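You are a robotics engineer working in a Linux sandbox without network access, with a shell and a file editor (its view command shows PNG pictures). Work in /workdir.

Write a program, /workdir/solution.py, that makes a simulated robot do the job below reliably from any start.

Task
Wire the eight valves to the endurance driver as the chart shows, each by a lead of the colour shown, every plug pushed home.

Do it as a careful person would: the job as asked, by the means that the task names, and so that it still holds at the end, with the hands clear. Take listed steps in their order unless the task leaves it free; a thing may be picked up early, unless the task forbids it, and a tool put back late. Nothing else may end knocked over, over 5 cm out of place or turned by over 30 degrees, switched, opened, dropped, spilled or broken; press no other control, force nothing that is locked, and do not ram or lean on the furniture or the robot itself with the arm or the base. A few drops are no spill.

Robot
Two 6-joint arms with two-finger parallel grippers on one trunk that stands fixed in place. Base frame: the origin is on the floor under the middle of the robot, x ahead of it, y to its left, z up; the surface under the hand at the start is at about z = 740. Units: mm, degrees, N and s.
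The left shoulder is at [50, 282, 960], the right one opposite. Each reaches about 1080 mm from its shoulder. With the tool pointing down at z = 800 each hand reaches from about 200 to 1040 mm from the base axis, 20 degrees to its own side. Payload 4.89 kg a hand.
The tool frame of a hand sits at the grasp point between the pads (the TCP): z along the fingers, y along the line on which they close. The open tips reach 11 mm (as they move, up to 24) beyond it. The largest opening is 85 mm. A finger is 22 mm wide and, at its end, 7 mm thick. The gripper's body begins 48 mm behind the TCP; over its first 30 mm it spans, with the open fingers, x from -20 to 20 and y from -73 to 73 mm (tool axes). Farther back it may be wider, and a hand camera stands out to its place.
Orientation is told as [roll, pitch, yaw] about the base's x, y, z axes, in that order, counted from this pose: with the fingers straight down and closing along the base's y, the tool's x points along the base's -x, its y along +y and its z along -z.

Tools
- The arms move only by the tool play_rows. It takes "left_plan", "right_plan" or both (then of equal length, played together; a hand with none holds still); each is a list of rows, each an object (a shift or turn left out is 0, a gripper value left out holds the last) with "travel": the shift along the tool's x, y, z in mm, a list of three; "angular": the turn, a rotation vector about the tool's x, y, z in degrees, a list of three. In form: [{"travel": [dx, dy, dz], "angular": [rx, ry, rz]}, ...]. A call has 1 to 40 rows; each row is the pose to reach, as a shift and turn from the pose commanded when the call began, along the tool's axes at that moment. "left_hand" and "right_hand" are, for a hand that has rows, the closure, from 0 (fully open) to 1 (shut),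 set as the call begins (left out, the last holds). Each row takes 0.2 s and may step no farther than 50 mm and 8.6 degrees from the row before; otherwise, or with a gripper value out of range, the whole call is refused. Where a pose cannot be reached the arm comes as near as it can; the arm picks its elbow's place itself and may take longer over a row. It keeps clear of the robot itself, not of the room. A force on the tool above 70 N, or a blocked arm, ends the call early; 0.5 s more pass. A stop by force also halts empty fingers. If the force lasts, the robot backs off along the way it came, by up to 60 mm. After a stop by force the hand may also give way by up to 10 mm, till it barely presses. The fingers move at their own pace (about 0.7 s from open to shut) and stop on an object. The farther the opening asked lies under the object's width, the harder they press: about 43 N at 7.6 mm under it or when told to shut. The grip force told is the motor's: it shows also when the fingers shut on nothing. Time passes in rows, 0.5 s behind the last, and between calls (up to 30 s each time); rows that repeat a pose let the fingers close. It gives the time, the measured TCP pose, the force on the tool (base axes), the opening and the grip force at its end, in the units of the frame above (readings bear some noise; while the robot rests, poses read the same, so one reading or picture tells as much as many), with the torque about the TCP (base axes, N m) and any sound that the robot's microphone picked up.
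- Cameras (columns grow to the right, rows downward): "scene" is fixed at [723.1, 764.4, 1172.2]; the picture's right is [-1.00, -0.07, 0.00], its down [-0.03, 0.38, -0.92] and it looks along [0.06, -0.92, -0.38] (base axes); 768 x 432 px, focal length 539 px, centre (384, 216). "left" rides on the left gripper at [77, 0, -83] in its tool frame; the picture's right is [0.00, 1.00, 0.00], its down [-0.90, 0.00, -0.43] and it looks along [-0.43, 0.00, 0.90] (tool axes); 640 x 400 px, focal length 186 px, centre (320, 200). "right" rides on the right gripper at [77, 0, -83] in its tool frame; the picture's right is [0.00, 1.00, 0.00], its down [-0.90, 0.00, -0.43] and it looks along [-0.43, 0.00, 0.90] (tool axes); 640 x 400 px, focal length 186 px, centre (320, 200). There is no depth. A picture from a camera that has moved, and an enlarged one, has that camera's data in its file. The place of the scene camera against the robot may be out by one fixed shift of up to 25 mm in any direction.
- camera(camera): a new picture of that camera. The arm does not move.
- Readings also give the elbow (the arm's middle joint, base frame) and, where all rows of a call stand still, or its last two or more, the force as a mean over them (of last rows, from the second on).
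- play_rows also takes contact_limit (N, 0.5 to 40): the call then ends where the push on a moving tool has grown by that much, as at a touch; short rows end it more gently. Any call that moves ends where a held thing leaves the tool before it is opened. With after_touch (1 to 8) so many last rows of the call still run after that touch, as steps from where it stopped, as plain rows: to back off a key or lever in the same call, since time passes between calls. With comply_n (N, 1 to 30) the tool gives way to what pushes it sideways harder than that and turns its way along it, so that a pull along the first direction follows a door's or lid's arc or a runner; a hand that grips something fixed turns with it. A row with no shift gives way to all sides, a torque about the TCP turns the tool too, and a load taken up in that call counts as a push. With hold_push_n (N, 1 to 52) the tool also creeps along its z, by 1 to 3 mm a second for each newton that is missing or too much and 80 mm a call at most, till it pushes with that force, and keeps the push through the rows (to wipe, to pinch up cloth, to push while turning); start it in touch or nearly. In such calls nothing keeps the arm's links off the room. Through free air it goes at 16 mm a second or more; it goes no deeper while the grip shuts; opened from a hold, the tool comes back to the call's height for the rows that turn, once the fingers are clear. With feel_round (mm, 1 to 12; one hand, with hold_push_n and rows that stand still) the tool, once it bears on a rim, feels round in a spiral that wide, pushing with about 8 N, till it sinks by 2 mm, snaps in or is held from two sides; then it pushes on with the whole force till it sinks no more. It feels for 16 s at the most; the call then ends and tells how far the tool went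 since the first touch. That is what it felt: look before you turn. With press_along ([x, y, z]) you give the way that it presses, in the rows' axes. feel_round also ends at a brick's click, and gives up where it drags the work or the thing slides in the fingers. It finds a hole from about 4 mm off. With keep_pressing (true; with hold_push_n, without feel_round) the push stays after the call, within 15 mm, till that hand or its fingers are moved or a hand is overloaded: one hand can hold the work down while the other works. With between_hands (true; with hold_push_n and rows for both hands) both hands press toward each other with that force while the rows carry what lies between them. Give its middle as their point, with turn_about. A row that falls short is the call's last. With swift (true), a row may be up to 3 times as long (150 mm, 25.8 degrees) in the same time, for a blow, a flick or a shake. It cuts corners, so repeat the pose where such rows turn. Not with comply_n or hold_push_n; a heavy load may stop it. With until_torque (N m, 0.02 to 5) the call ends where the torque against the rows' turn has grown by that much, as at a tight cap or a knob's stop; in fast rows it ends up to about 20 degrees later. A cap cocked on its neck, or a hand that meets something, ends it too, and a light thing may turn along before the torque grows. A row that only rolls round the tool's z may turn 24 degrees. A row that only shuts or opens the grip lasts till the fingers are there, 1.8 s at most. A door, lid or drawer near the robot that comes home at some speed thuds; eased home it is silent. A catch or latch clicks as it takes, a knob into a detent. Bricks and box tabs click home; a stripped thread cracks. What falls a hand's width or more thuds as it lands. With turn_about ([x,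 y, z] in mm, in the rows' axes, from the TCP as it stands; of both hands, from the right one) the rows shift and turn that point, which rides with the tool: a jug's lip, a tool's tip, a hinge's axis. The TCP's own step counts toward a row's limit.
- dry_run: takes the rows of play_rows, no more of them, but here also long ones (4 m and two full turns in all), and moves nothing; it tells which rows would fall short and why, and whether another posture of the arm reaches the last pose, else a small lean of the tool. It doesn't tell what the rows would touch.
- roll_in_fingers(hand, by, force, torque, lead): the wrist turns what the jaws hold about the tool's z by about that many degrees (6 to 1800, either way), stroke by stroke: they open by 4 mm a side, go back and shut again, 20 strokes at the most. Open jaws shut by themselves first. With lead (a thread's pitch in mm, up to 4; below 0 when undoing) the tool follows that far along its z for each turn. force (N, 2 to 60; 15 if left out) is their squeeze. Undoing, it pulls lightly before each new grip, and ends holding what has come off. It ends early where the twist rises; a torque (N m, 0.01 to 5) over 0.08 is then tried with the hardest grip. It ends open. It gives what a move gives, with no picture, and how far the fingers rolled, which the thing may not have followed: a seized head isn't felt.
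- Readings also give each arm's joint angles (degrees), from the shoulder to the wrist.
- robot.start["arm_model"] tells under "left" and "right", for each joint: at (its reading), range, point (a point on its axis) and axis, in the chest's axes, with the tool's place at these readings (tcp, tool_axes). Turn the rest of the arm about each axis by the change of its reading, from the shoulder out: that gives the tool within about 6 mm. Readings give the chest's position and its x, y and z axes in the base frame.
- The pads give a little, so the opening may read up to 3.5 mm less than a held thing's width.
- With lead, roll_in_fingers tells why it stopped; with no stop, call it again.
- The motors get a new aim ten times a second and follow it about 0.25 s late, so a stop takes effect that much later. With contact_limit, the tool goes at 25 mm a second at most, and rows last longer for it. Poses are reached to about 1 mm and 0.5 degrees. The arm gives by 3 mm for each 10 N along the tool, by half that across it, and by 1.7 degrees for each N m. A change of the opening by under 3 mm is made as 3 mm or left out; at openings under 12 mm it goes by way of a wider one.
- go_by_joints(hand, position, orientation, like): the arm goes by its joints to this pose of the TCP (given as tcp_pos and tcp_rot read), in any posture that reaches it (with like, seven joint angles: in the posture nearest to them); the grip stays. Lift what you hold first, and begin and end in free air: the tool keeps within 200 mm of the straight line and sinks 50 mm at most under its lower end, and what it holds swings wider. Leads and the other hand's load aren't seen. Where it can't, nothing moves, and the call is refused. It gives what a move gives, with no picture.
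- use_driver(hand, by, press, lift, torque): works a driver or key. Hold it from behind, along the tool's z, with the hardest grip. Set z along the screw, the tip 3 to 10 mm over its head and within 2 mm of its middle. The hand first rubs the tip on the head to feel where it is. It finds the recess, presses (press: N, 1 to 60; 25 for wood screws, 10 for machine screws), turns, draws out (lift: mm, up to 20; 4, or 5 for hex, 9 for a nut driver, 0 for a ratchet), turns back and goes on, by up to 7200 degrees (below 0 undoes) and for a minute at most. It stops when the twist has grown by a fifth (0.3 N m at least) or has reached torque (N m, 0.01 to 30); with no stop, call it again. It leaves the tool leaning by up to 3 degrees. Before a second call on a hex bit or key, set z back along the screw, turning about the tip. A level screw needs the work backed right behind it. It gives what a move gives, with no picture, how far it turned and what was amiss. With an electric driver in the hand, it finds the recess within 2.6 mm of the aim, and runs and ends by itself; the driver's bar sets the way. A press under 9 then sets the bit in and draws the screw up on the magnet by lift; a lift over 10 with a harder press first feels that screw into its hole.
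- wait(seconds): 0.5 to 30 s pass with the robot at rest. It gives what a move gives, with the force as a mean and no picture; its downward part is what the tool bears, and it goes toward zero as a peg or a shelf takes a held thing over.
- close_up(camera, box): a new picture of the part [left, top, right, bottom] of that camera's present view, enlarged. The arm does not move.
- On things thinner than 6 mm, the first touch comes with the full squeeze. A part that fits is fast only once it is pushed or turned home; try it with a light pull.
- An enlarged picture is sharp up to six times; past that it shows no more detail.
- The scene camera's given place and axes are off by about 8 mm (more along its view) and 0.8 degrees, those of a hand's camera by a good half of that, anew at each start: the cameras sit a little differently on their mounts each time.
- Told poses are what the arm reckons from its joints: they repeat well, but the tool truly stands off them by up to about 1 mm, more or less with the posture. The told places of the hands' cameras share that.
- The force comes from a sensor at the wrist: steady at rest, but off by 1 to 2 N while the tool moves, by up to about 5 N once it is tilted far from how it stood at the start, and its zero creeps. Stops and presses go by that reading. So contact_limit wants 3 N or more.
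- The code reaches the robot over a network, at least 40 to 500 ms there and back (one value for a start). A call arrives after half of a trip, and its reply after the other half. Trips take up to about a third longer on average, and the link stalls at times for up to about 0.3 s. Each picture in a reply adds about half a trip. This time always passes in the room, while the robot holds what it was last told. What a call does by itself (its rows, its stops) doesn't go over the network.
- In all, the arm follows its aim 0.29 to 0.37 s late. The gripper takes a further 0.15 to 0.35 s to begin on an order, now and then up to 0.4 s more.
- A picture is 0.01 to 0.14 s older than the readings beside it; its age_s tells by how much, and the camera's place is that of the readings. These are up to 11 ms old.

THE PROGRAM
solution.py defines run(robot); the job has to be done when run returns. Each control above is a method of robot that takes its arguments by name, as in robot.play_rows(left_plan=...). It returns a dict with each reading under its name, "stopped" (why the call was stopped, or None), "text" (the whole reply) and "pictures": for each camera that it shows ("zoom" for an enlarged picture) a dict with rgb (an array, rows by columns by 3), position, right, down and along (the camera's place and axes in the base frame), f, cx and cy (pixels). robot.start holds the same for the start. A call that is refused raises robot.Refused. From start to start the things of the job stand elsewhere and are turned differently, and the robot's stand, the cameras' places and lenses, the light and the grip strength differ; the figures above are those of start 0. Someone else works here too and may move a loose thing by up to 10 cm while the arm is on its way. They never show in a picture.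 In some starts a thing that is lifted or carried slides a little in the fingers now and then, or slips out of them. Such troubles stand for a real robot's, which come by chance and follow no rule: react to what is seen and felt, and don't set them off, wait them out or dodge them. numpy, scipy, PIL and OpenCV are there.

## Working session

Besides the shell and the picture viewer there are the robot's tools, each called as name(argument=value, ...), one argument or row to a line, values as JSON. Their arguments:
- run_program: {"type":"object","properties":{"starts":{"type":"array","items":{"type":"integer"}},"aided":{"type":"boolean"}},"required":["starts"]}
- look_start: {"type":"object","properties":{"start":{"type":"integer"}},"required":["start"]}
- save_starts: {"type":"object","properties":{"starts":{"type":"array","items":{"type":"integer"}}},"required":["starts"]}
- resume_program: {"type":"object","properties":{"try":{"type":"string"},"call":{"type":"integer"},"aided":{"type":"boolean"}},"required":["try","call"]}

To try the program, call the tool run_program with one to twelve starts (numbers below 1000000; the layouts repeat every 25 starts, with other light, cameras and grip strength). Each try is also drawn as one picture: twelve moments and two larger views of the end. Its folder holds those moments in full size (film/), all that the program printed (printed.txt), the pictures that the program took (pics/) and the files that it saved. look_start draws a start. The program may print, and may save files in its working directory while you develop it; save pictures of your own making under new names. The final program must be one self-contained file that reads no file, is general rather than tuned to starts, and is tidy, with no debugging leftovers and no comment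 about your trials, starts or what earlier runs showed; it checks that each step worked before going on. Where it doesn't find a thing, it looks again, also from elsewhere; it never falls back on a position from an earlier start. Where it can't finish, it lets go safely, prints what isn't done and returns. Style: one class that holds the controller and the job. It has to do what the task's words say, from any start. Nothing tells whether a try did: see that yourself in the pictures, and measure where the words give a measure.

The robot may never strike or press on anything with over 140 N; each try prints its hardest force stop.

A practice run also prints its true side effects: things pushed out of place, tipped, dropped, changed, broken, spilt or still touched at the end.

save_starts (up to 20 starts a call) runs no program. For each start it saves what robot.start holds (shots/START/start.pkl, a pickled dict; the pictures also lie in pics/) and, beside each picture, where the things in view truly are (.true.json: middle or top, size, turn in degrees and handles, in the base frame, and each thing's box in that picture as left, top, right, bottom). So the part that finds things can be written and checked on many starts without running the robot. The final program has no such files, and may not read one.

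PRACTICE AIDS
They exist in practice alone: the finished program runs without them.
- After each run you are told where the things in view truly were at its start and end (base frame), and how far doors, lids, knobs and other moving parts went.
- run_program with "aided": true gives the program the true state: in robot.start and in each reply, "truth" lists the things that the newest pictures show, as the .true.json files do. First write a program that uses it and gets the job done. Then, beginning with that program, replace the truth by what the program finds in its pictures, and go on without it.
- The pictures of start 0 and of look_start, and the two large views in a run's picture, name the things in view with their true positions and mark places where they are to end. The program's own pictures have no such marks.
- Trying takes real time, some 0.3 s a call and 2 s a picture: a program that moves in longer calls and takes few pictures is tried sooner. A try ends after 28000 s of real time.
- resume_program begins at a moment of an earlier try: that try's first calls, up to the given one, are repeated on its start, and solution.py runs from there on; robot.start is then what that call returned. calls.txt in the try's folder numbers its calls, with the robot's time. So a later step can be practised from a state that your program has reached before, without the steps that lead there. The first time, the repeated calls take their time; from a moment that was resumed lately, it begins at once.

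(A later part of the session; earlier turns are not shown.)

run_program(
  starts=[0,3,4,7,8,9],
)

```text
start 0: the program ran to its end; ended at 882 s after 591 calls; force stops 0; side effects: none; picture: runs/016_start0/film.png
truly, at the start (base frame, mm): yellow test lead middle [1026.0, 246.0, 743.0]; yellow plug middle [924.0, 284.0, 747.0], turned -98.0 degrees; yellow plug middle [918.0, 237.0, 747.0], turned -98.0 degrees; blue test lead middle [1008.0, 135.0, 743.0]; blue plug middle [913.0, 186.0, 747.0], turned -105.0 degrees; blue plug middle [901.0, 138.0, 747.0], turned -106.0 degrees; blue test lead middle [933.0, -13.0, 743.0]; blue plug middle [831.0, 20.0, 747.0], turned -95.0 degrees; blue plug middle [827.0, -28.0, 747.0], turned -95.0 degrees; yellow test lead middle [931.0, 101.0, 744.0]; yellow plug middle [825.0, 102.0, 747.0], turned -78.0 degrees; yellow plug middle [830.0, 64.0, 747.0], turned -80.0 degrees; blue test lead middle [933.0, -198.0, 743.0]; blue plug middle [836.0, -151.0, 747.0], turned -103.0 degrees; blue plug middle [825.0, -198.0, 747.0], turned -103.0 degrees; yellow test lead middle [937.0, -104.0, 743.0]
truly, at the end (base frame, mm): yellow test lead middle [751.0, 155.0, 832.0]; yellow plug middle [710.0, 238.0, 821.0], turned 154.0 degrees; yellow plug middle [710.0, 72.0, 807.0], turned 21.0 degrees; blue test lead middle [740.0, 162.0, 844.0]; blue plug middle [710.0, 284.0, 821.0], turned 163.0 degrees; blue plug middle [710.0, 40.0, 807.0], turned 13.0 degrees; blue test lead middle [660.0, -237.0, 841.0]; blue plug middle [710.0, -318.0, 821.0], turned 29.0 degrees; blue plug middle [710.0, -152.0, 807.0], turned 171.0 degrees; yellow test lead middle [735.0, -244.0, 847.0]; yellow plug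 middle [710.0, -364.0, 821.0], turned -179.0 degrees; yellow plug middle [710.0, -120.0, 807.0], turned -50.0 degrees; blue test lead middle [744.0, -165.0, 832.0]; blue plug middle [710.0, -57.0, 807.0], turned 162.0 degrees; blue plug middle [711.0, -272.0, 821.0], turned 16.0 degrees; yellow test lead middle [672.0, 82.0, 862.0]
left [] troubles 0

start 3: the program crashed; ended at 926 s after 599 calls; force stops 0; side effects: wr blue2 a is still touched; wr blue2 b is still touched; wr blue2 is still touched; picture: runs/016_start3/film.png
truly, at the start (base frame, mm): yellow test lead middle [1002.0, 302.0, 744.0]; yellow plug middle [908.0, 360.0, 747.0], turned -111.0 degrees; yellow plug middle [899.0, 317.0, 747.0], turned -115.0 degrees; blue test lead middle [932.0, 257.0, 744.0]; blue plug middle [826.0, 271.0, 747.0], turned -84.0 degrees; blue plug middle [828.0, 223.0, 747.0], turned -85.0 degrees; blue test lead middle [919.0, 63.0, 743.0]; blue plug middle [811.0, 69.0, 747.0], turned -80.0 degrees; blue plug middle [819.0, 22.0, 747.0], turned -80.0 degrees; yellow test lead middle [938.0, 164.0, 743.0]; yellow plug middle [830.0, 175.0, 747.0], turned -83.0 degrees; yellow plug middle [836.0, 127.0, 747.0], turned -83.0 degrees; blue test lead middle [919.0, -112.0, 743.0]; blue plug middle [807.0, -103.0, 747.0], turned -81.0 degrees; blue plug middle [824.0, -149.0, 747.0], turned -89.0 degrees; yellow test lead middle [948.0, -33.0, 743.0]
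truly, at the end (base frame, mm): yellow test lead middle [748.0, -106.0, 824.0]; yellow plug middle [710.0, -39.0, 808.0], turned 144.0 degrees; yellow plug middle [710.0, -176.0, 821.0], turned -1.0 degrees; blue test lead middle [780.0, 8.0, 1198.0]; blue plug middle [841.0, -44.0, 1317.0], turned 114.0 degrees; blue plug middle [699.0, 56.0, 1028.0], turned 114.0 degrees; blue test lead middle [753.0, -185.0, 833.0]; blue plug middle [710.0, -102.0, 807.0], turned 165.0 degrees; blue plug middle [710.0, -268.0, 821.0], turned 20.0 degrees; yellow test lead middle [738.0, -193.0, 848.0]; yellow plug middle [710.0, -70.0, 807.0], turned 140.0 degrees; yellow plug middle [710.0, -314.0, 821.0], turned 8.0 degrees; blue test lead middle [746.0, -114.0, 841.0]; blue plug middle [710.0, -6.0, 807.0], turned 162.0 degrees; blue plug middle [710.0, -222.0, 821.0], turned 13.0 degrees; yellow test lead middle [670.0, 134.0, 862.0]
solution.py:526: RuntimeWarning: invalid value encountered in arccos
  bearing = np.arccos(radius / distance)
Traceback (most recent call last):
  File "solution.py", line 1323, in run
    W.wire_all()
    ~~~~~~~~~~^^
  File "solution.py", line 1227, in wire_all
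    self.step()
    ~~~~~~~~~^^
  File "solution.py", line 1211, in step
    self.catch(OTHER[holder])
    ~~~~~~~~~~^^^^^^^^^^^^^^^
  File "solution.py", line 958, in catch
    plug = self.await_rest(hand, plug, (80, 80, 130, 130), 25)
  File "solution.py", line 936, in await_rest
    seen = [self.sight_hanging(hand, plug, spreads) for _ in range(3)]
            ~~~~~~~~~~~~~~~~~~^^^^^^^^^^^^^^^^^^^^^
  File "solution.py", line 926, in sight_hanging
    found = self.hanging_plug(view, plug["colour"], plug["middle"], spread)
  File "solution.py", line 627, in hanging_plug
    fits = [self.fit_plug(view, plug, prior)
            ~~~~~~~~~~~~~^^^^^^^^^^^^^^^^^^^
  File "solution.py", line 594, in fit_plug
    middle, axis = moved(least_squares(misfit, np.zeros(5), max_nfev=15).x)
                         ~~~~~~~~~~~~~^^^^^^^^^^^^^^^^^^^^^^^^^^^^^^^^^^
ValueError: Residuals are not finite in the initial point.

start 4: the program crashed; ended at 586 s after 339 calls; force stops 0; side effects: wr yellow7 a is still touched; picture: runs/016_start4/film.png
truly, at the start (base frame, mm): yellow test lead middle [965.0, 302.0, 743.0]; yellow plug middle [867.0, 348.0, 747.0], turned -102.0 degrees; yellow plug middle [857.0, 301.0, 747.0], turned -102.0 degrees; blue test lead middle [1003.0, 184.0, 743.0]; blue plug middle [921.0, 254.0, 747.0], turned -118.0 degrees; blue plug middle [899.0, 211.0, 747.0], turned -118.0 degrees; blue test lead middle [973.0, 77.0, 743.0]; blue plug middle [865.0, 76.0, 747.0], turned -77.0 degrees; blue plug middle [876.0, 29.0, 747.0], turned -77.0 degrees; yellow test lead middle [917.0, 198.0, 744.0]; yellow plug middle [812.0, 205.0, 747.0], turned -79.0 degrees; yellow plug middle [821.0, 158.0, 747.0], turned -80.0 degrees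; blue test lead middle [966.0, -160.0, 745.0]; blue plug middle [874.0, -104.0, 747.0], turned -107.0 degrees; blue plug middle [858.0, -150.0, 747.0], turned -105.0 degrees; yellow test lead middle [900.0, -109.0, 743.0]
truly, at the end (base frame, mm): yellow test lead middle [748.0, -112.0, 824.0]; yellow plug middle [710.0, -38.0, 807.0], turned 138.0 degrees; yellow plug middle [710.0, -176.0, 821.0], turned 8.0 degrees; blue test lead middle [1003.0, 184.0, 743.0]; blue plug middle [921.0, 254.0, 747.0], turned -118.0 degrees; blue plug middle [899.0, 211.0, 747.0], turned -118.0 degrees; blue test lead middle [973.0, 77.0, 743.0]; blue plug middle [865.0, 76.0, 747.0], turned -77.0 degrees; blue plug middle [876.0, 29.0, 747.0], turned -77.0 degrees; yellow test lead middle [748.0, 201.0, 823.0]; yellow plug middle [710.0, 288.0, 821.0], turned 138.0 degrees; yellow plug middle [710.0, 122.0, 807.0], turned 55.0 degrees; blue test lead middle [753.0, -185.0, 834.0]; blue plug middle [710.0, -102.0, 807.0], turned 160.0 degrees; blue plug middle [710.0, -268.0, 821.0], turned 23.0 degrees; yellow test lead middle [900.0, -110.0, 743.0]
solution.py:526: RuntimeWarning: invalid value encountered in arccos
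  bearing = np.arccos(radius / distance)
Traceback (most recent call last):
  File "solution.py", line 1323, in run
    W.wire_all()
    ~~~~~~~~~~^^
  File "solution.py", line 1227, in wire_all
    self.step()
    ~~~~~~~~~^^
  File "solution.py", line 1211, in step
    self.catch(OTHER[holder])
    ~~~~~~~~~~^^^^^^^^^^^^^^^
  File "solution.py", line 958, in catch
    plug = self.await_rest(hand, plug, (80, 80, 130, 130), 25)
  File "solution.py", line 936, in await_rest
    seen = [self.sight_hanging(hand, plug, spreads) for _ in range(3)]
            ~~~~~~~~~~~~~~~~~~^^^^^^^^^^^^^^^^^^^^^
  File "solution.py", line 926, in sight_hanging
    found = self.hanging_plug(view, plug["colour"], plug["middle"], spread)
  File "solution.py", line 627, in hanging_plug
    fits = [self.fit_plug(view, plug, prior)
            ~~~~~~~~~~~~~^^^^^^^^^^^^^^^^^^^
  File "solution.py", line 594, in fit_plug
    middle, axis = moved(least_squares(misfit, np.zeros(5), max_nfev=15).x)
                         ~~~~~~~~~~~~~^^^^^^^^^^^^^^^^^^^^^^^^^^^^^^^^^^
ValueError: Residuals are not finite in the initial point.

start 7: the program crashed; ended at 535 s after 333 calls; force stops 0; side effects: wr yellow1 a is still touched; picture: runs/016_start7/film.png
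truly, at the start (base frame, mm): yellow test lead middle [995.0, 356.0, 744.0]; yellow plug middle [900.0, 410.0, 747.0], turned -111.0 degrees; yellow plug middle [891.0, 371.0, 747.0], turned -110.0 degrees; blue test lead middle [965.0, 336.0, 745.0]; blue plug middle [866.0, 336.0, 748.0], turned 82.0 degrees; blue plug middle [865.0, 298.0, 747.0], turned 114.0 degrees; blue test lead middle [942.0, 107.0, 743.0]; blue plug middle [836.0, 129.0, 747.0], turned -89.0 degrees; blue plug middle [837.0, 81.0, 747.0], turned -89.0 degrees; yellow test lead middle [911.0, 176.0, 743.0]; yellow plug middle [815.0, 225.0, 747.0], turned -104.0 degrees; yellow plug middle [803.0, 178.0, 747.0], turned -104.0 degrees; blue test lead middle [947.0, -88.0, 759.0]; blue plug middle [840.0, -77.0, 747.0], turned 62.0 degrees; blue plug middle [851.0, -115.0, 747.0], turned 139.0 degrees; yellow test lead middle [946.0, -34.0, 743.0]
truly, at the end (base frame, mm): yellow test lead middle [866.0, -9.0, 1228.0]; yellow plug middle [843.0, -46.0, 1327.0], turned -155.0 degrees; yellow plug middle [859.0, 5.0, 1048.0], turned -56.0 degrees; blue test lead middle [681.0, 178.0, 823.0]; blue plug middle [710.0, 246.0, 821.0], turned 53.0 degrees; blue plug middle [710.0, 108.0, 807.0], turned 148.0 degrees; blue test lead middle [942.0, 107.0, 743.0]; blue plug middle [836.0, 129.0, 747.0], turned -89.0 degrees; blue plug middle [837.0, 81.0, 747.0], turned -89.0 degrees; yellow test lead middle [911.0, 176.0, 743.0]; yellow plug middle [815.0, 225.0, 747.0], turned -104.0 degrees; yellow plug middle [803.0, 178.0, 747.0], turned -104.0 degrees; blue test lead middle [736.0, -64.0, 836.0]; blue plug middle [710.0, 44.0, 807.0], turned 78.0 degrees; blue plug middle [710.0, -172.0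, 821.0], turned 90.0 degrees; yellow test lead middle [946.0, -34.0, 743.0]
solution.py:526: RuntimeWarning: invalid value encountered in arccos
  bearing = np.arccos(radius / distance)
Traceback (most recent call last):
  File "solution.py", line 1323, in run
    W.wire_all()
    ~~~~~~~~~~^^
  File "solution.py", line 1227, in wire_all
    self.step()
    ~~~~~~~~~^^
  File "solution.py", line 1211, in step
    self.catch(OTHER[holder])
    ~~~~~~~~~~^^^^^^^^^^^^^^^
  File "solution.py", line 958, in catch
    plug = self.await_rest(hand, plug, (80, 80, 130, 130), 25)
  File "solution.py", line 936, in await_rest
    seen = [self.sight_hanging(hand, plug, spreads) for _ in range(3)]
            ~~~~~~~~~~~~~~~~~~^^^^^^^^^^^^^^^^^^^^^
  File "solution.py", line 926, in sight_hanging
    found = self.hanging_plug(view, plug["colour"], plug["middle"], spread)
  File "solution.py", line 627, in hanging_plug
    fits = [self.fit_plug(view, plug, prior)
            ~~~~~~~~~~~~~^^^^^^^^^^^^^^^^^^^
  File "solution.py", line 594, in fit_plug
    middle, axis = moved(least_squares(misfit, np.zeros(5), max_nfev=15).x)
                         ~~~~~~~~~~~~~^^^^^^^^^^^^^^^^^^^^^^^^^^^^^^^^^^
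ValueError: Residuals are not finite in the initial point.

start 8: the program ran to its end; ended at 880 s after 635 calls; force stops 0; side effects: none; picture: runs/016_start8/film.png
truly, at the start (base frame, mm): yellow test lead middle [975.0, 307.0, 743.0]; yellow plug middle [886.0, 370.0, 747.0], turned -113.0 degrees; yellow plug middle [868.0, 325.0, 747.0], turned -113.0 degrees; blue test lead middle [914.0, 229.0, 743.0]; blue plug middle [809.0, 254.0, 747.0], turned -90.0 degrees; blue plug middle [809.0, 206.0, 747.0], turned -90.0 degrees; blue test lead middle [912.0, 34.0, 744.0]; blue plug middle [827.0, 81.0, 747.0], turned -100.0 degrees; blue plug middle [796.0, 35.0, 747.0], turned -96.0 degrees; yellow test lead middle [980.0, 131.0, 743.0]; yellow plug middle [890.0, 160.0, 747.0], turned -116.0 degrees; yellow plug middle [869.0, 116.0, 747.0], turned -116.0 degrees; blue test lead middle [990.0, -119.0, 743.0]; blue plug middle [888.0, -103.0, 747.0], turned -88.0 degrees; blue plug middle [890.0, -151.0, 747.0], turned -88.0 degrees; yellow test lead middle [919.0, -6.0, 744.0]
truly, at the end (base frame, mm): yellow test lead middle [670.0, -101.0, 820.0]; yellow plug middle [710.0, -176.0, 821.0], turned 34.0 degrees; yellow plug middle [710.0, -37.0, 807.0], turned 177.0 degrees; blue test lead middle [748.0, -189.0, 829.0]; blue plug middle [710.0, -102.0, 807.0], turned 145.0 degrees; blue plug middle [710.0, -268.0, 821.0], turned 8.0 degrees; blue test lead middle [738.0, 215.0, 841.0]; blue plug middle [710.0, 334.0, 821.0], turned 175.0 degrees; blue plug middle [710.0, 90.0, 807.0], turned 19.0 degrees; yellow test lead middle [737.0, 137.0, 837.0]; yellow plug middle [710.0, 242.0, 821.0], turned 126.0 degrees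; yellow plug middle [710.0, 26.0, 807.0], turned 79.0 degrees; blue test lead middle [742.0, -114.0, 832.0]; blue plug middle [710.0, -7.0, 807.0], turned 155.0 degrees; blue plug middle [710.0, -222.0, 821.0], turned 41.0 degrees; yellow test lead middle [738.0, -191.0, 847.0]
left [] troubles 1

start 9: the program crashed; ended at 434 s after 277 calls; force stops 0; side effects: wr yellow4 b is still touched; picture: runs/016_start9/film.png
truly, at the start (base frame, mm): yellow test lead middle [931.0, 370.0, 743.0]; yellow plug middle [824.0, 384.0, 747.0], turned -85.0 degrees; yellow plug middle [828.0, 337.0, 747.0], turned -85.0 degrees; blue test lead middle [975.0, 216.0, 743.0]; blue plug middle [875.0, 255.0, 747.0], turned -98.0 degrees; blue plug middle [868.0, 207.0, 747.0], turned -98.0 degrees; blue test lead middle [921.0, 31.0, 743.0]; blue plug middle [823.0, 76.0, 747.0], turned -102.0 degrees; blue plug middle [814.0, 29.0, 747.0], turned -102.0 degrees; yellow test lead middle [978.0, 141.0, 743.0]; yellow plug middle [873.0, 160.0, 747.0], turned -90.0 degrees; yellow plug middle [873.0, 112.0, 747.0], turned -90.0 degrees; blue test lead middle [927.0, -115.0, 743.0]; blue plug middle [820.0, -98.0, 747.0], turned -86.0 degrees; blue plug middle [823.0, -146.0, 747.0], turned -86.0 degrees; yellow test lead middle [932.0, -46.0, 743.0]
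truly, at the end (base frame, mm): yellow test lead middle [747.0, -113.0, 822.0]; yellow plug middle [710.0, -38.0, 807.0], turned 143.0 degrees; yellow plug middle [710.0, -176.0, 821.0], turned 4.0 degrees; blue test lead middle [753.0, -189.0, 836.0]; blue plug middle [710.0, -102.0, 807.0], turned 148.0 degrees; blue plug middle [710.0, -268.0, 821.0], turned 4.0 degrees; blue test lead middle [921.0, 31.0, 743.0]; blue plug middle [823.0, 76.0, 747.0], turned -102.0 degrees; blue plug middle [814.0, 29.0, 747.0], turned -102.0 degrees; yellow test lead middle [859.0, -10.0, 1226.0]; yellow plug middle [852.0, 5.0, 1047.0], turned 121.0 degrees; yellow plug middle [841.0, -47.0, 1329.0], turned 45.0 degrees; blue test lead middle [927.0, -115.0, 743.0]; blue plug middle [820.0, -98.0, 747.0], turned -86.0 degrees; blue plug middle [823.0, -146.0, 747.0], turned -86.0 degrees; yellow test lead middle [932.0, -46.0, 743.0]
solution.py:526: RuntimeWarning: invalid value encountered in arccos
  bearing = np.arccos(radius / distance)
Traceback (most recent call last):
  File "solution.py", line 1323, in run
    W.wire_all()
    ~~~~~~~~~~^^
  File "solution.py", line 1227, in wire_all
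    self.step()
    ~~~~~~~~~^^
  File "solution.py", line 1211, in step
    self.catch(OTHER[holder])
    ~~~~~~~~~~^^^^^^^^^^^^^^^
  File "solution.py", line 962, in catch
    expected, plug = plug["middle"], self.sight_hanging(hand, plug, (15, 35))
                                     ~~~~~~~~~~~~~~~~~~^^^^^^^^^^^^^^^^^^^^^^
  File "solution.py", line 926, in sight_hanging
    found = self.hanging_plug(view, plug["colour"], plug["middle"], spread)
  File "solution.py", line 627, in hanging_plug
    fits = [self.fit_plug(view, plug, prior)
            ~~~~~~~~~~~~~^^^^^^^^^^^^^^^^^^^
  File "solution.py", line 594, in fit_plug
    middle, axis = moved(least_squares(misfit, np.zeros(5), max_nfev=15).x)
                         ~~~~~~~~~~~~~^^^^^^^^^^^^^^^^^^^^^^^^^^^^^^^^^^
ValueError: Residuals are not finite in the initial point.
```

```bash
cd /workdir && ls && cat parts && wc -l c_*.py && cat mk.sh
```

```text
body.py
c_cam.py
c_chart.py
c_dev.py
c_exp.py
c_geom.py
c_head.py
c_job.py
c_pick.py
c_plug.py
c_rig.py
c_run.py
c_setup.py
devlib.py
kin.py
mk.sh
mont.py
off.py
old3
parts
pics
pk.py
resume.txt
runs
shots
solution.py
start0
t1.py
t10.py
t11.py
t12.py
t13.py
t14.py
t15.py
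t16.py
t17.py
t18.py
t2.py
t3.py
t4.py
t5.py
t6.py
t7.py
t8.py
t9.py
v
head geom cam rig chart plug setup pick job
   83 c_cam.py
   97 c_chart.py
   79 c_dev.py
   23 c_exp.py
  119 c_geom.py
   65 c_head.py
  366 c_job.py
  163 c_pick.py
  199 c_plug.py
  104 c_rig.py
   10 c_run.py
   39 c_setup.py
 1347 total
#!/bin/sh
cd /workdir; for p in $(cat parts) dev ${1:-run}; do cat c_$p.py; done > solution.py; python -c "import solution"
```

```bash
cd /workdir && cat c_head.py c_geom.py c_cam.py
```

```text
"""Wires eight valves to the endurance driver as the chart shows.

Each lead is lifted by one end until it hangs free. The two hands then take its
plugs out of the air, tips down, and push them into the charted sockets.
Lengths are in mm, angles in degrees, forces in N.
"""
import cv2
import numpy as np
from scipy.ndimage import map_coordinates
from scipy.optimize import least_squares, linear_sum_assignment
from scipy.spatial.transform import Rotation

HANDS = ("left", "right")
SIDE = {"left": 1.0, "right": -1.0}
OTHER = {"left": "right", "right": "left"}
COLOURS = ("yellow", "blue")
X, Y, Z = np.eye(3)
TOOL_DOWN = np.diag([-1.0, 1.0, -1.0])
TABLE_HEIGHT = 740.0
FULL_OPENING = 85.0
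FINGER_END, FINGER_THICKNESS = 24.0, 7.5
EMPTY = 1.8

# A plug is held tip down at this place and along this axis of the tool, pitched by HOLD_PITCH.
HOLD_PITCH, HOLD_PLACE = 55.0, np.array([5.0, 0.0, 15.5])
HOLD_AXIS = -np.array([np.sin(np.radians(HOLD_PITCH)), 0, np.cos(np.radians(HOLD_PITCH))])
CATCH_HEIGHT, CARRY_LEAN = 300.0, 30.0

# The row of sockets from left to right: place along the row and height over the table.
ROW_PLACES = np.array([324, 278, 232, 186, 112, 80, 48, 16,
                       -16, -48, -80, -112, -186, -232, -278, -324.0])
ROW_HEIGHTS = np.array([65.5] * 4 + [52.5] * 8 + [65.5] * 4)
LABEL_DEPTHS = np.array([33.0] * 4 + [27.0] * 8 + [33.0] * 4)
LABEL_HEIGHTS = np.array([84.0] * 4 + [52.5] * 8 + [84.0] * 4)
DRIVER = tuple(range(4, 12))
VALVES = (0, 1, 2, 3, 12, 13, 14, 15)

# A plug along its axis, counted from the middle of its coloured body toward the cord.
PIN_END, COLLAR_END, BODY_FRONT, BODY_REAR, SLEEVE_END = -30.7, -19.6, -10.5, 10.4, 20.4
PIN_RADIUS, BODY_RADIUS, CORD_RADIUS = 4.2, 7.48, 2.1


class Trouble(Exception):
    """A step did not work."""


class Wiring:
    """The controller and the job."""

    def __init__(self, robot):
        self.robot = robot
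        self.start = self.state = robot.start
        self.aim = {hand: self.pose(hand) for hand in HANDS}
        self.mount = {hand: self.told_mount(hand) for hand in HANDS}
        self.mount_error = {hand: np.zeros(6) for hand in HANDS}
        self.table = TABLE_HEIGHT
        self.rig = None
        self.sockets = {}
        self.held = {}
        self.plugged = set()
        self.links, self.wired = [], []
        self.inspected = True
        self.missed = []
        self.setbacks = 0

    # Geometry

    @staticmethod
    def unit(vector):
        vector = np.asarray(vector, float)
        return vector / np.maximum(np.linalg.norm(vector, axis=-1, keepdims=True), 1e-9)

    @staticmethod
    def turn(rotation_vector):
        return Rotation.from_rotvec(rotation_vector, degrees=True).as_matrix()

    @staticmethod
    def turn_of(matrix):
        return Rotation.from_matrix(matrix).as_rotvec(degrees=True)

    def angle(self, first, second):
        return np.degrees(np.arccos(np.clip(self.unit(first) @ self.unit(second), -1, 1)))

    def attitude(self, heading, pitch):
        """Tool axes with the fingers pitched from straight down toward the heading."""
        return self.turn(Z * heading) @ self.turn(-Y * pitch) @ TOOL_DOWN

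    def on_rig(self, back, left, height):
        """A point behind and left of the middle of the socket row, over the table."""
        middle, heading = self.rig
        return np.array([*middle, self.table]) + self.turn(Z * heading) @ [back, left, height]

    def to_rig(self, points):
        middle, heading = self.rig
        return (np.asarray(points) - [*middle, self.table]) @ self.turn(Z * heading)

    def reachable(self, hand, place, axes):
        """Whether the arm takes this pose, elbow bent and last joint within its range."""
        model = self.start["arm_model"][hand]
        base, shoulder, _, elbow, knuckle, wrist, flange = np.array(model["point"])
        hinge, spindle = np.array(model["axis"])[[1, 5]]
        span = sum(np.linalg.norm(np.cross(link, hinge))
                   for link in (elbow - shoulder, knuckle - elbow))
        reach = (place - axes[:, 2] * np.linalg.norm(np.cross(model["tcp"] - wrist, spindle))
                 - base - self.start["chest position"])
        swing = (np.arctan2(reach[1], reach[0])
                 + np.arcsin((base - wrist) @ hinge / np.hypot(*reach[:2])))
        hinge = np.array([-np.sin(swing), np.cos(swing), 0])
        link = np.cross(axes[:, 2], hinge)
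        if np.linalg.norm(link) < 0.3:
            return False
        reach = reach - self.unit(link) * abs((flange - wrist) @ spindle)
        return (np.linalg.norm(np.cross(reach, hinge)) < span - 15
                and self.angle(link, -axes[:, 0]) < 168)

    # Motion

    def pose(self, hand):
        turn = Rotation.from_euler("xyz", self.state[hand + "_tcp_rot"], degrees=True)
        return np.array(self.state[hand + "_tcp_pos"], float), turn.as_matrix() @ TOOL_DOWN

    def force(self, hand):
        return np.array(self.state[hand + "_force"], float)

    def opening(self, hand):
        return self.state[hand + "_width"]

    def play(self, poses, openings=None, **options):
        """Plays one row for each pose, given in the base frame."""
        for hand, track in poses.items():
            place, axes = self.aim[hand]
            options[hand + "_plan"] = [{"travel": ((point - place) @ axes).tolist(),
                                        "angular": self.turn_of(axes.T @ frame).tolist()}
                                       for point, frame in track]
        for hand, opening in (openings or {}).items():
            options[hand + "_hand"] = 1 - opening / FULL_OPENING
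        self.state = self.robot.play_rows(**options)
        stopped = bool(self.state["stopped"])
        for hand, track in poses.items():
            self.aim[hand] = self.pose(hand) if stopped or "hold_push_n" in options else track[-1]
        if any(self.opening(hand) < EMPTY for hand in self.held):
            raise Trouble("the lead slipped out of the fingers")
        return not stopped

    def glide(self, paths, speed=200.0, ramp=0.4, rest=0, openings=None, **options):
        """Moves the hands through their waypoints together, smoothed over the ramp's time."""
        legs = max(len(path) for path in paths.values())
        ways = {hand: np.array([[*place, *self.turn_of(self.aim[hand][1].T @ axes)]
                                for place, axes in [self.aim[hand], *path]
                                + path[-1:] * (legs - len(path))])
                for hand, path in paths.items()}
        steps = np.diff(list(ways.values()), axis=1)
        times = np.cumsum([0, *np.maximum(np.linalg.norm(steps[..., :3], axis=2) / speed,
                                          np.linalg.norm(steps[..., 3:], axis=2) / 42).max(0)])
        count, window = max(1, int(np.ceil(times[-1] / 0.2))), max(1, round(ramp / 0.2))
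        moments = np.arange(2 - window, count + window + rest) * times[-1] / count
        tracks = {}
        for hand, way in ways.items():
            rows = np.array([np.convolve(np.interp(moments, times, values),
                                         np.ones(window) / window, "valid") for values in way.T]).T
            tracks[hand] = [(row[:3], self.aim[hand][1] @ self.turn(row[3:])) for row in rows]
        return all(self.play({hand: track[row:row + 40] for hand, track in tracks.items()},
                             openings, **options) for row in range(0, len(rows), 40))

    def travel(self, paths, **options):
        """Moves through free air and makes sure that the hands arrive."""
        for _ in range(3):
            if not self.glide(paths, **options):
                raise Trouble("the arm was stopped on its way: " + str(self.state["stopped"]))
            paths = {hand: path[-1:] for hand, path in paths.items() if not self.arrived(hand)}
            if not paths:
                return
            options["openings"] = None
            self.aim.update({hand: self.pose(hand) for hand in paths})
        raise Trouble("the arm does not reach its goal")

    def arrived(self, hand):
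        (place, axes), (goal, frame) = self.pose(hand), self.aim[hand]
        return (np.linalg.norm(place - goal) < 3.5
                and np.linalg.norm(self.turn_of(axes.T @ frame)) < 2)

    def grip(self, hand, opening):
        self.play({hand: [self.aim[hand]]}, {hand: opening})

    # Cameras

    def told_mount(self, hand):
        picture = self.start["pictures"][hand]
        place, axes = self.pose(hand)
        frame = np.stack([picture[key] for key in ("right", "down", "along")], 1)
        return (picture["position"] - place) @ axes, axes.T @ frame

    def remounted(self, view, error):
        """The view with the camera shifted and turned on its mount."""
        return dict(view, place=view["place"] + view["axes"] @ error[:3],
                    axes=view["axes"] @ self.turn(error[3:]))

    def view_of(self, hand, picture):
        view = {"rgb": picture["rgb"].astype(np.float32), "f": picture["f"],
                "centre": np.array([picture["cx"], picture["cy"]]) - 0.5,
                "place": np.array(picture["position"], float),
                "axes": np.stack([picture[key] for key in ("right", "down", "along")], 1)}
        return self.remounted(view, self.mount_error[hand])

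    def view_in_tool(self, hand):
        """The hand's camera in the frame of its tool."""
        view = self.view_of(hand, self.start["pictures"][hand])
        view["place"], view["axes"] = self.mount[hand]
        return self.remounted(view, self.mount_error[hand])

    def look(self, hand):
        return self.view_of(hand, self.robot.camera(camera=hand)["pictures"][hand])

    def look_at(self, hand, point, radius):
        """An enlarged picture of a ball about the point."""
        place, axes = self.pose(hand)
        camera = self.view_in_tool(hand)
        local = (point - place) @ axes
        depth = max((local - camera["place"]) @ camera["axes"][:, 2], 30)
        return self.enlarge(hand, self.project(camera, local), camera["f"] * radius / depth)

    def enlarge(self, hand, pixel, half_height):
        size = np.array(self.start["pictures"][hand]["rgb"].shape[1::-1])
        half = size / 2 * np.clip(2 * half_height / size[1], 1 / 6, 0.98)
        middle = np.clip(pixel, half, size - half)
        box = np.round([*(middle - half), *(middle + half)]).astype(int).tolist()
        return self.view_of(hand, self.robot.close_up(camera=hand, box=box)["pictures"]["zoom"])

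    @staticmethod
    def project(view, points):
        local = (np.asarray(points) - view["place"]) @ view["axes"]
        return view["centre"] + view["f"] * local[..., :2] / np.maximum(local[..., 2:], 1.0)

    @staticmethod
    def in_picture(view, pixels):
        return np.all((pixels >= 1) & (pixels <= np.array(view["rgb"].shape[1::-1]) - 2), axis=-1)

    @staticmethod
    def sample(image, pixels):
        return map_coordinates(image, [pixels[..., 1], pixels[..., 0]], order=1, mode="nearest")

    def flatten(self, view, image, middle, first, second):
        """The image on a plane through the middle; first and second are its rows and columns."""
        pixels = self.project(view, middle + first[:, None] + second[None]).astype(np.float32)
        return cv2.remap(image, pixels[..., 0], pixels[..., 1], cv2.INTER_CUBIC)

    @staticmethod
    def grey(view):
        if "grey" not in view:
            view["grey"] = view["rgb"].mean(2)
        return view["grey"]

    @staticmethod
    def tint(view, colour):
        """How strongly each pixel has the colour: 0 for grey, about 0.7 for a lead."""
        if colour not in view:
            red, green, blue = cv2.split(cv2.GaussianBlur(view["rgb"], (0, 0), 0.6))
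            if colour == "yellow":
                view[colour] = (np.minimum(red, 1.35 * green) - blue) / (red + 12)
            else:
                view[colour] = (blue - np.maximum(red, 0.6 * green)) / (blue + 12)
        return view[colour]

    def coloured(self, view, colour):
        """Near 1 where a pixel has the colour of a lead, 0 elsewhere."""
        return np.clip((self.tint(view, colour) - 0.25) / 0.22, 0, 1)
```

```bash
cd /workdir && cat c_plug.py c_setup.py
```

```text
    # The plugs

    def plug_scores(self, view, colour, middles, axes):
        """How much the picture looks like a plug at each pose; 1 is a perfect match."""
        sight = view["place"] - middles
        facing = self.unit(sight - axes * np.sum(sight * axes, -1, keepdims=True))
        aside = np.cross(axes, facing)
        mask = self.coloured(view, colour)

        def mean(marks, radius):
            along, across = np.array(marks, float).T
            height = np.sqrt(np.maximum(radius ** 2 - across ** 2, 0))
            pixels = self.project(view, middles[:, None] + along[:, None] * axes[:, None]
                                  + across[:, None] * aside[:, None]
                                  + height[:, None] * facing[:, None])
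            return (self.sample(mask, pixels) * self.in_picture(view, pixels)).mean(1)

        body = mean([(s, t) for s in (-8.5, 0, 8) for t in (-5.5, 0, 5.5)], BODY_RADIUS)
        sleeve = mean([(16, 0), (20, 0), (24, 0)], 2)
        collar = mean([(s, t) for s in (-13, -17) for t in (-4, 0, 4)], BODY_RADIUS)
        flanks = mean([(s, t) for s in (-7, 0, 7) for t in (-10, 10)]
                      + [(17, -6.5), (17, 6.5)], 0)
        return 0.75 * body + 0.25 * sleeve - 0.6 * collar - 0.45 * flanks

    def best_poses(self, view, colour, middles, axes, least=0.5, apart=11.0):
        """The distinct plugs among all pairs of the given places and directions, best first."""
        thick = cv2.blur(self.coloured(view, colour), (3, 3))
        pixels = self.project(view, middles)
        middles = middles[(self.sample(thick, pixels) > 0.6) & self.in_picture(view, pixels)]
        if not len(middles):
            return []
        scores = np.array([self.plug_scores(view, colour, middles, np.tile(axis, (len(middles), 1)))
                           for axis in axes])
        choice, scores = scores.argmax(0), scores.max(0)
        rays = self.unit(middles - view["place"])
        found = []
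        while scores.max() > least:
            best = scores.argmax()
            found.append({"middle": middles[best], "axis": axes[choice[best]],
                          "colour": colour, "score": scores[best]})
            for along in (0, 8, 16):
                point = middles[best] + along * axes[choice[best]] - view["place"]
                scores[np.linalg.norm(np.cross(rays, point), axis=1) < apart] = 0
        return found

    def outline(self, eye, middle, axis, gripped):
        """Points of the plug's edges seen from the eye: along, radius, bearing, kind, outward.

        Kind 1 marks an edge of the coloured part. Outward is 0 on a side, and on a rim
        the way along the axis in which the colour ends.
        """
        ahead = (eye - middle) @ axis
        distance = np.linalg.norm(np.cross(eye - middle, axis))
        marks = []

        def sides(places, radii, kind):
            for place, radius in zip(places, np.broadcast_to(radii, len(places))):
                bearing = np.arccos(radius / distance)
                marks.extend((place, radius, way * bearing, kind, 0) for way in (-1, 1))

        def rim(place, radius, offsets, kind, outward):
            far = (ahead - place) * outward > 0 and place != BODY_FRONT
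            marks.extend((place, radius, way * np.arcsin(offset / radius) + np.pi * far, kind,
                          outward) for offset in offsets for way in (-1, 1))

        sides(np.linspace(PIN_END + 1.5, COLLAR_END - 3, 7), PIN_RADIUS, 0)
        sides(np.linspace(COLLAR_END + 1, BODY_FRONT - (3 if gripped else 1), 7), BODY_RADIUS, 0)
        sides(np.linspace(BODY_REAR + 4, SLEEVE_END - 1, 4), np.linspace(3.9, 3.15, 4), 1)
        if not gripped:
            sides(np.linspace(BODY_FRONT + 1, BODY_REAR - 2, 12), BODY_RADIUS, 1)
        rim(PIN_END, 3.3, np.linspace(0.3, 2.4, 4), 0, -1)
        rim(COLLAR_END, 7.0, np.linspace(4.9, 6.1, 4), 0, -1)
        rim(BODY_FRONT, BODY_RADIUS, np.linspace(0.3, 6.1 if gripped else 7.0, 10), 1, -1)
        rim(BODY_REAR, 6.8, np.linspace(5.0, 5.9, 3), 1, 1)
        return np.array(marks)

    def outline_points(self, eye, middle, axis, marks, shift=0.0):
        facing = self.unit(eye - middle - axis * ((eye - middle) @ axis))
        along, radius, bearing, _, outward = marks.T[:, :, None]
        radius = radius + shift * (outward == 0)
        return (middle + (along + shift * outward) * axis
                + radius * (np.cos(bearing) * facing + np.sin(bearing) * np.cross(axis, facing)))

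    def fit_plug(self, view, plug, prior, gripped=False, reaches=(3.0, 2.0, 1.2, 0.7, 0.5)):
        """Refines a plug's pose on its edges. prior(middle, axis) adds weighted misfits."""
        eye, middle, axis = view["place"], plug["middle"], plug["axis"]
        channels = cv2.split(cv2.GaussianBlur(view["rgb"], (0, 0), 0.7))
        tint = self.tint(view, plug["colour"])
        for reach in reaches:
            scale = view["f"] / ((middle - eye) @ view["axes"][:, 2])
            marks = self.outline(eye, middle, axis, gripped)
            pixels = self.project(view, self.outline_points(eye, middle, axis, marks))
            normals = self.unit(
                self.project(view, self.outline_points(eye, middle, axis, marks, 0.5)) - pixels)
            steps = np.arange(-np.ceil(reach * scale) - 2, np.ceil(reach * scale) + 2.1, 0.5)
            lines = pixels[:, None] + steps[:, None] * normals[:, None]
            painted = marks[:, 3] > 0
            colours = np.array([self.sample(channel, lines) for channel in channels])
            edge = (np.linalg.norm(colours[..., :-4] - colours[..., 4:], axis=0)
                    / (8 + 0.2 * colours.mean((0, 2))[:, None]))
            if reach > 1:
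                tints = self.sample(tint, lines[painted])
                edge[painted] = (tints[:, :-4] - tints[:, 4:]) / 0.15
            steps = steps[2:-2]
            peak = 1 + (edge * np.exp(-0.7 * (steps / steps[-1]) ** 2))[:, 1:-1].argmax(1)
            three = np.take_along_axis(edge, peak[:, None] + [-1, 0, 1], 1).T
            offset = steps[peak] + 0.5 * self.crest(three)
            weight = np.clip(three[1] * 1.5 - 0.3, 0, 1) * self.in_picture(view, pixels)
            weight *= np.where(painted, 1.0, 0.7 if reach < 1.5 else 0.25)
            edges = pixels + offset[:, None] * normals
            first = self.unit(np.cross(axis, eye - middle))
            second = np.cross(axis, first)

            def moved(change):
                return middle + change[:3], self.unit(
                    axis + (change[3] * first + change[4] * second) / 20)

            def misfit(change):
                pose = moved(change)
                gaps = np.sum((self.project(view, self.outline_points(eye, *pose, marks)) - edges)
                              * normals, 1) / scale
                soft = max(reach / 4, 0.5 / scale)
                gaps = np.sign(gaps) * soft * np.sqrt(np.log1p((gaps / soft) ** 2))
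                return np.concatenate([weight * gaps / 0.3, prior(*pose)])

            middle, axis = moved(least_squares(misfit, np.zeros(5), max_nfev=15).x)
        agree = (np.abs(offset) < max(0.35 * scale, 1.0)) & (weight > 0.2)
        support = np.mean(np.minimum(edge[:, len(steps) // 2], 1.5))
        return dict(plug, middle=middle, axis=axis, fit=agree.mean(), support=support)

    def lying_plugs(self, view, corner, size, step):
        """The plugs that lie on the table within a rectangle, clear of the rig."""
        grid = np.mgrid[0:size[0]:step, 0:size[1]:step].reshape(2, -1).T + corner
        middles = np.column_stack([grid, np.full(len(grid), self.table + 7)])
        back, left, _ = self.to_rig(middles).T
        middles = middles[(np.abs(back - 10) > 45) | (np.abs(left) > ROW_PLACES[0] + 60)]
        headings = np.radians(np.arange(0, 360, 10))
        axes = np.stack([np.cos(headings), np.sin(headings), 0 * headings], 1)

        def prior(middle, axis):
            return [middle[2] - self.table - 7.3, axis[2] / 0.08]

        return [self.fit_plug(view, plug, prior) for colour in COLOURS
                for plug in self.best_poses(view, colour, middles, axes, 0.62)]

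    def hanging_plug(self, view, colour, guess, spread):
        """The plug that hangs tip down within the spread of the guess, or None."""
        ray = self.unit(guess - view["place"])
        aside = self.unit(np.cross(Z, ray))
        frame = np.array([ray, aside, np.cross(ray, aside)])
        step = max(1.5, spread / 30)
        grid = np.mgrid[-spread:spread + 1:max(8, spread / 4), -spread:spread:step,
                        -spread:spread:step].reshape(3, -1).T
        axes = self.unit([Z + lean * aside for lean in np.linspace(-0.9, 0.9, 13)])

        def prior(middle, axis):
            return [*(middle - guess) / spread, *axis[:2] / 0.4]

        fits = [self.fit_plug(view, plug, prior)
                for plug in self.best_poses(view, colour, guess + grid @ frame, axes)[:3]]
        return max((plug for plug in fits if plug["fit"] > 0.6),
                   key=lambda plug: plug["fit"], default=None)

    def gripped_plug(self, view, guess):
        """The pose of the plug between the pads; the view is in the frame of the tool."""
        middle, axis = guess["middle"] * [1, 0, 1], self.unit(guess["axis"] * [1, 0, 1])
        sight = self.unit(middle - view["place"])
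        shifts = np.outer(np.arange(-14, 15), self.unit(np.cross(sight, Y)))
        found = self.best_poses(view, guess["colour"], middle + shifts, axis[None], 0.35)
        if not found:
            return None

        def prior(middle, axis):
            return [middle[1] / 0.7, axis[1] / 0.05]

        def varied(plug, lean, depth):
            return [dict(plug, axis=self.turn(Y * i * lean) @ plug["axis"],
                         middle=plug["middle"] + j * depth * sight)
                    for i in (-1, 0, 1) for j in (-1, 0, 1)]

        def best_of(starts, reaches):
            return max((self.fit_plug(view, start, prior, True, reaches) for start in starts),
                       key=lambda fitted: fitted["support"])

        plug = best_of(varied(found[0], 12, 7)[::2], (3.0, 2.0, 1.2, 0.7))
        plug = best_of([plug, guess, *varied(found[0], 8, 4)], (0.7, 0.5, 0.3))
        plug = best_of([guess, *varied(plug, 4, 3)], (0.5, 0.3, 0.3))
        return plug if plug["fit"] > 0.55 else None

    def seated_share(self, view, socket):
        """How much of a seated plug's body shows in colour, the lowest part counting alone too."""
        facing = self.unit((view["place"] - socket) * [1, 1, 0])
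        round_it = BODY_RADIUS * self.turn(np.outer(np.linspace(-45, 45, 5), Z)) @ facing
        heights = np.array([-8.5, -7, -5.5, -2, 2, 6]) - COLLAR_END
        pixels = self.project(view, socket + heights[:, None, None] * Z + round_it)
        paint = np.maximum(*[self.sample(self.coloured(view, colour), pixels)
                             for colour in COLOURS]) * self.in_picture(view, pixels)
        return min(paint[:3].mean(), paint.mean())

    # Getting ready

    def both(self, back, aside, height, heading, pitch):
        """Mirrored poses for the two hands, placed on the rig."""
        return {hand: [(self.on_rig(back, SIDE[hand] * aside, height),
                        self.attitude(self.rig[1] + SIDE[hand] * heading, pitch))]
                for hand in HANDS}

    def find_rig(self):
        for ahead, height in ((740, 300), (660, 360), (820, 260)):
            self.travel({hand: [(np.array([ahead, SIDE[hand] * 180, self.table + height]),
                                 self.attitude(0, 0))] for hand in HANDS},
                        openings=dict.fromkeys(HANDS, 0))
            count, middle, heading = self.spot_rig([self.look(hand) for hand in HANDS])
            self.note(f"rig {count:.1f} {middle} {heading}")
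            if count > 12:
                self.rig = middle, heading
                return
        raise Trouble("the driver and the valves are not in sight")

    def measure_sockets(self):
        views = {hand: [] for hand in HANDS}
        for poses in (((40, 170, 160, 45, -10), (80, 160, 160, 0, -15), (40, 240, 160, -45, -10),
                       (20, 190, 160, 0, 35), (-10, 110, 170, 0, 55)),
                      ((40, 130, 200, 20, 0), (30, 230, 190, -20, 10), (20, 270, 150, 0, 25))):
            for pose in poses:
                self.travel(self.both(*pose), rest=1)
                for hand in HANDS:
                    if hand not in self.sockets:
                        views[hand].append(self.look(hand))
            if all([hand in self.sockets or self.calibrate(hand, views[hand]) for hand in HANDS]):
                break
        else:
            raise Trouble("the sockets cannot be measured")
        row = np.mean(list(self.sockets.values()), 0)
        along = row[0] - row[-1]
        self.table = np.mean(row[:, 2] - ROW_HEIGHTS)
        self.rig = row[:, :2].mean(0), np.degrees(np.arctan2(-along[0], along[1]))
```

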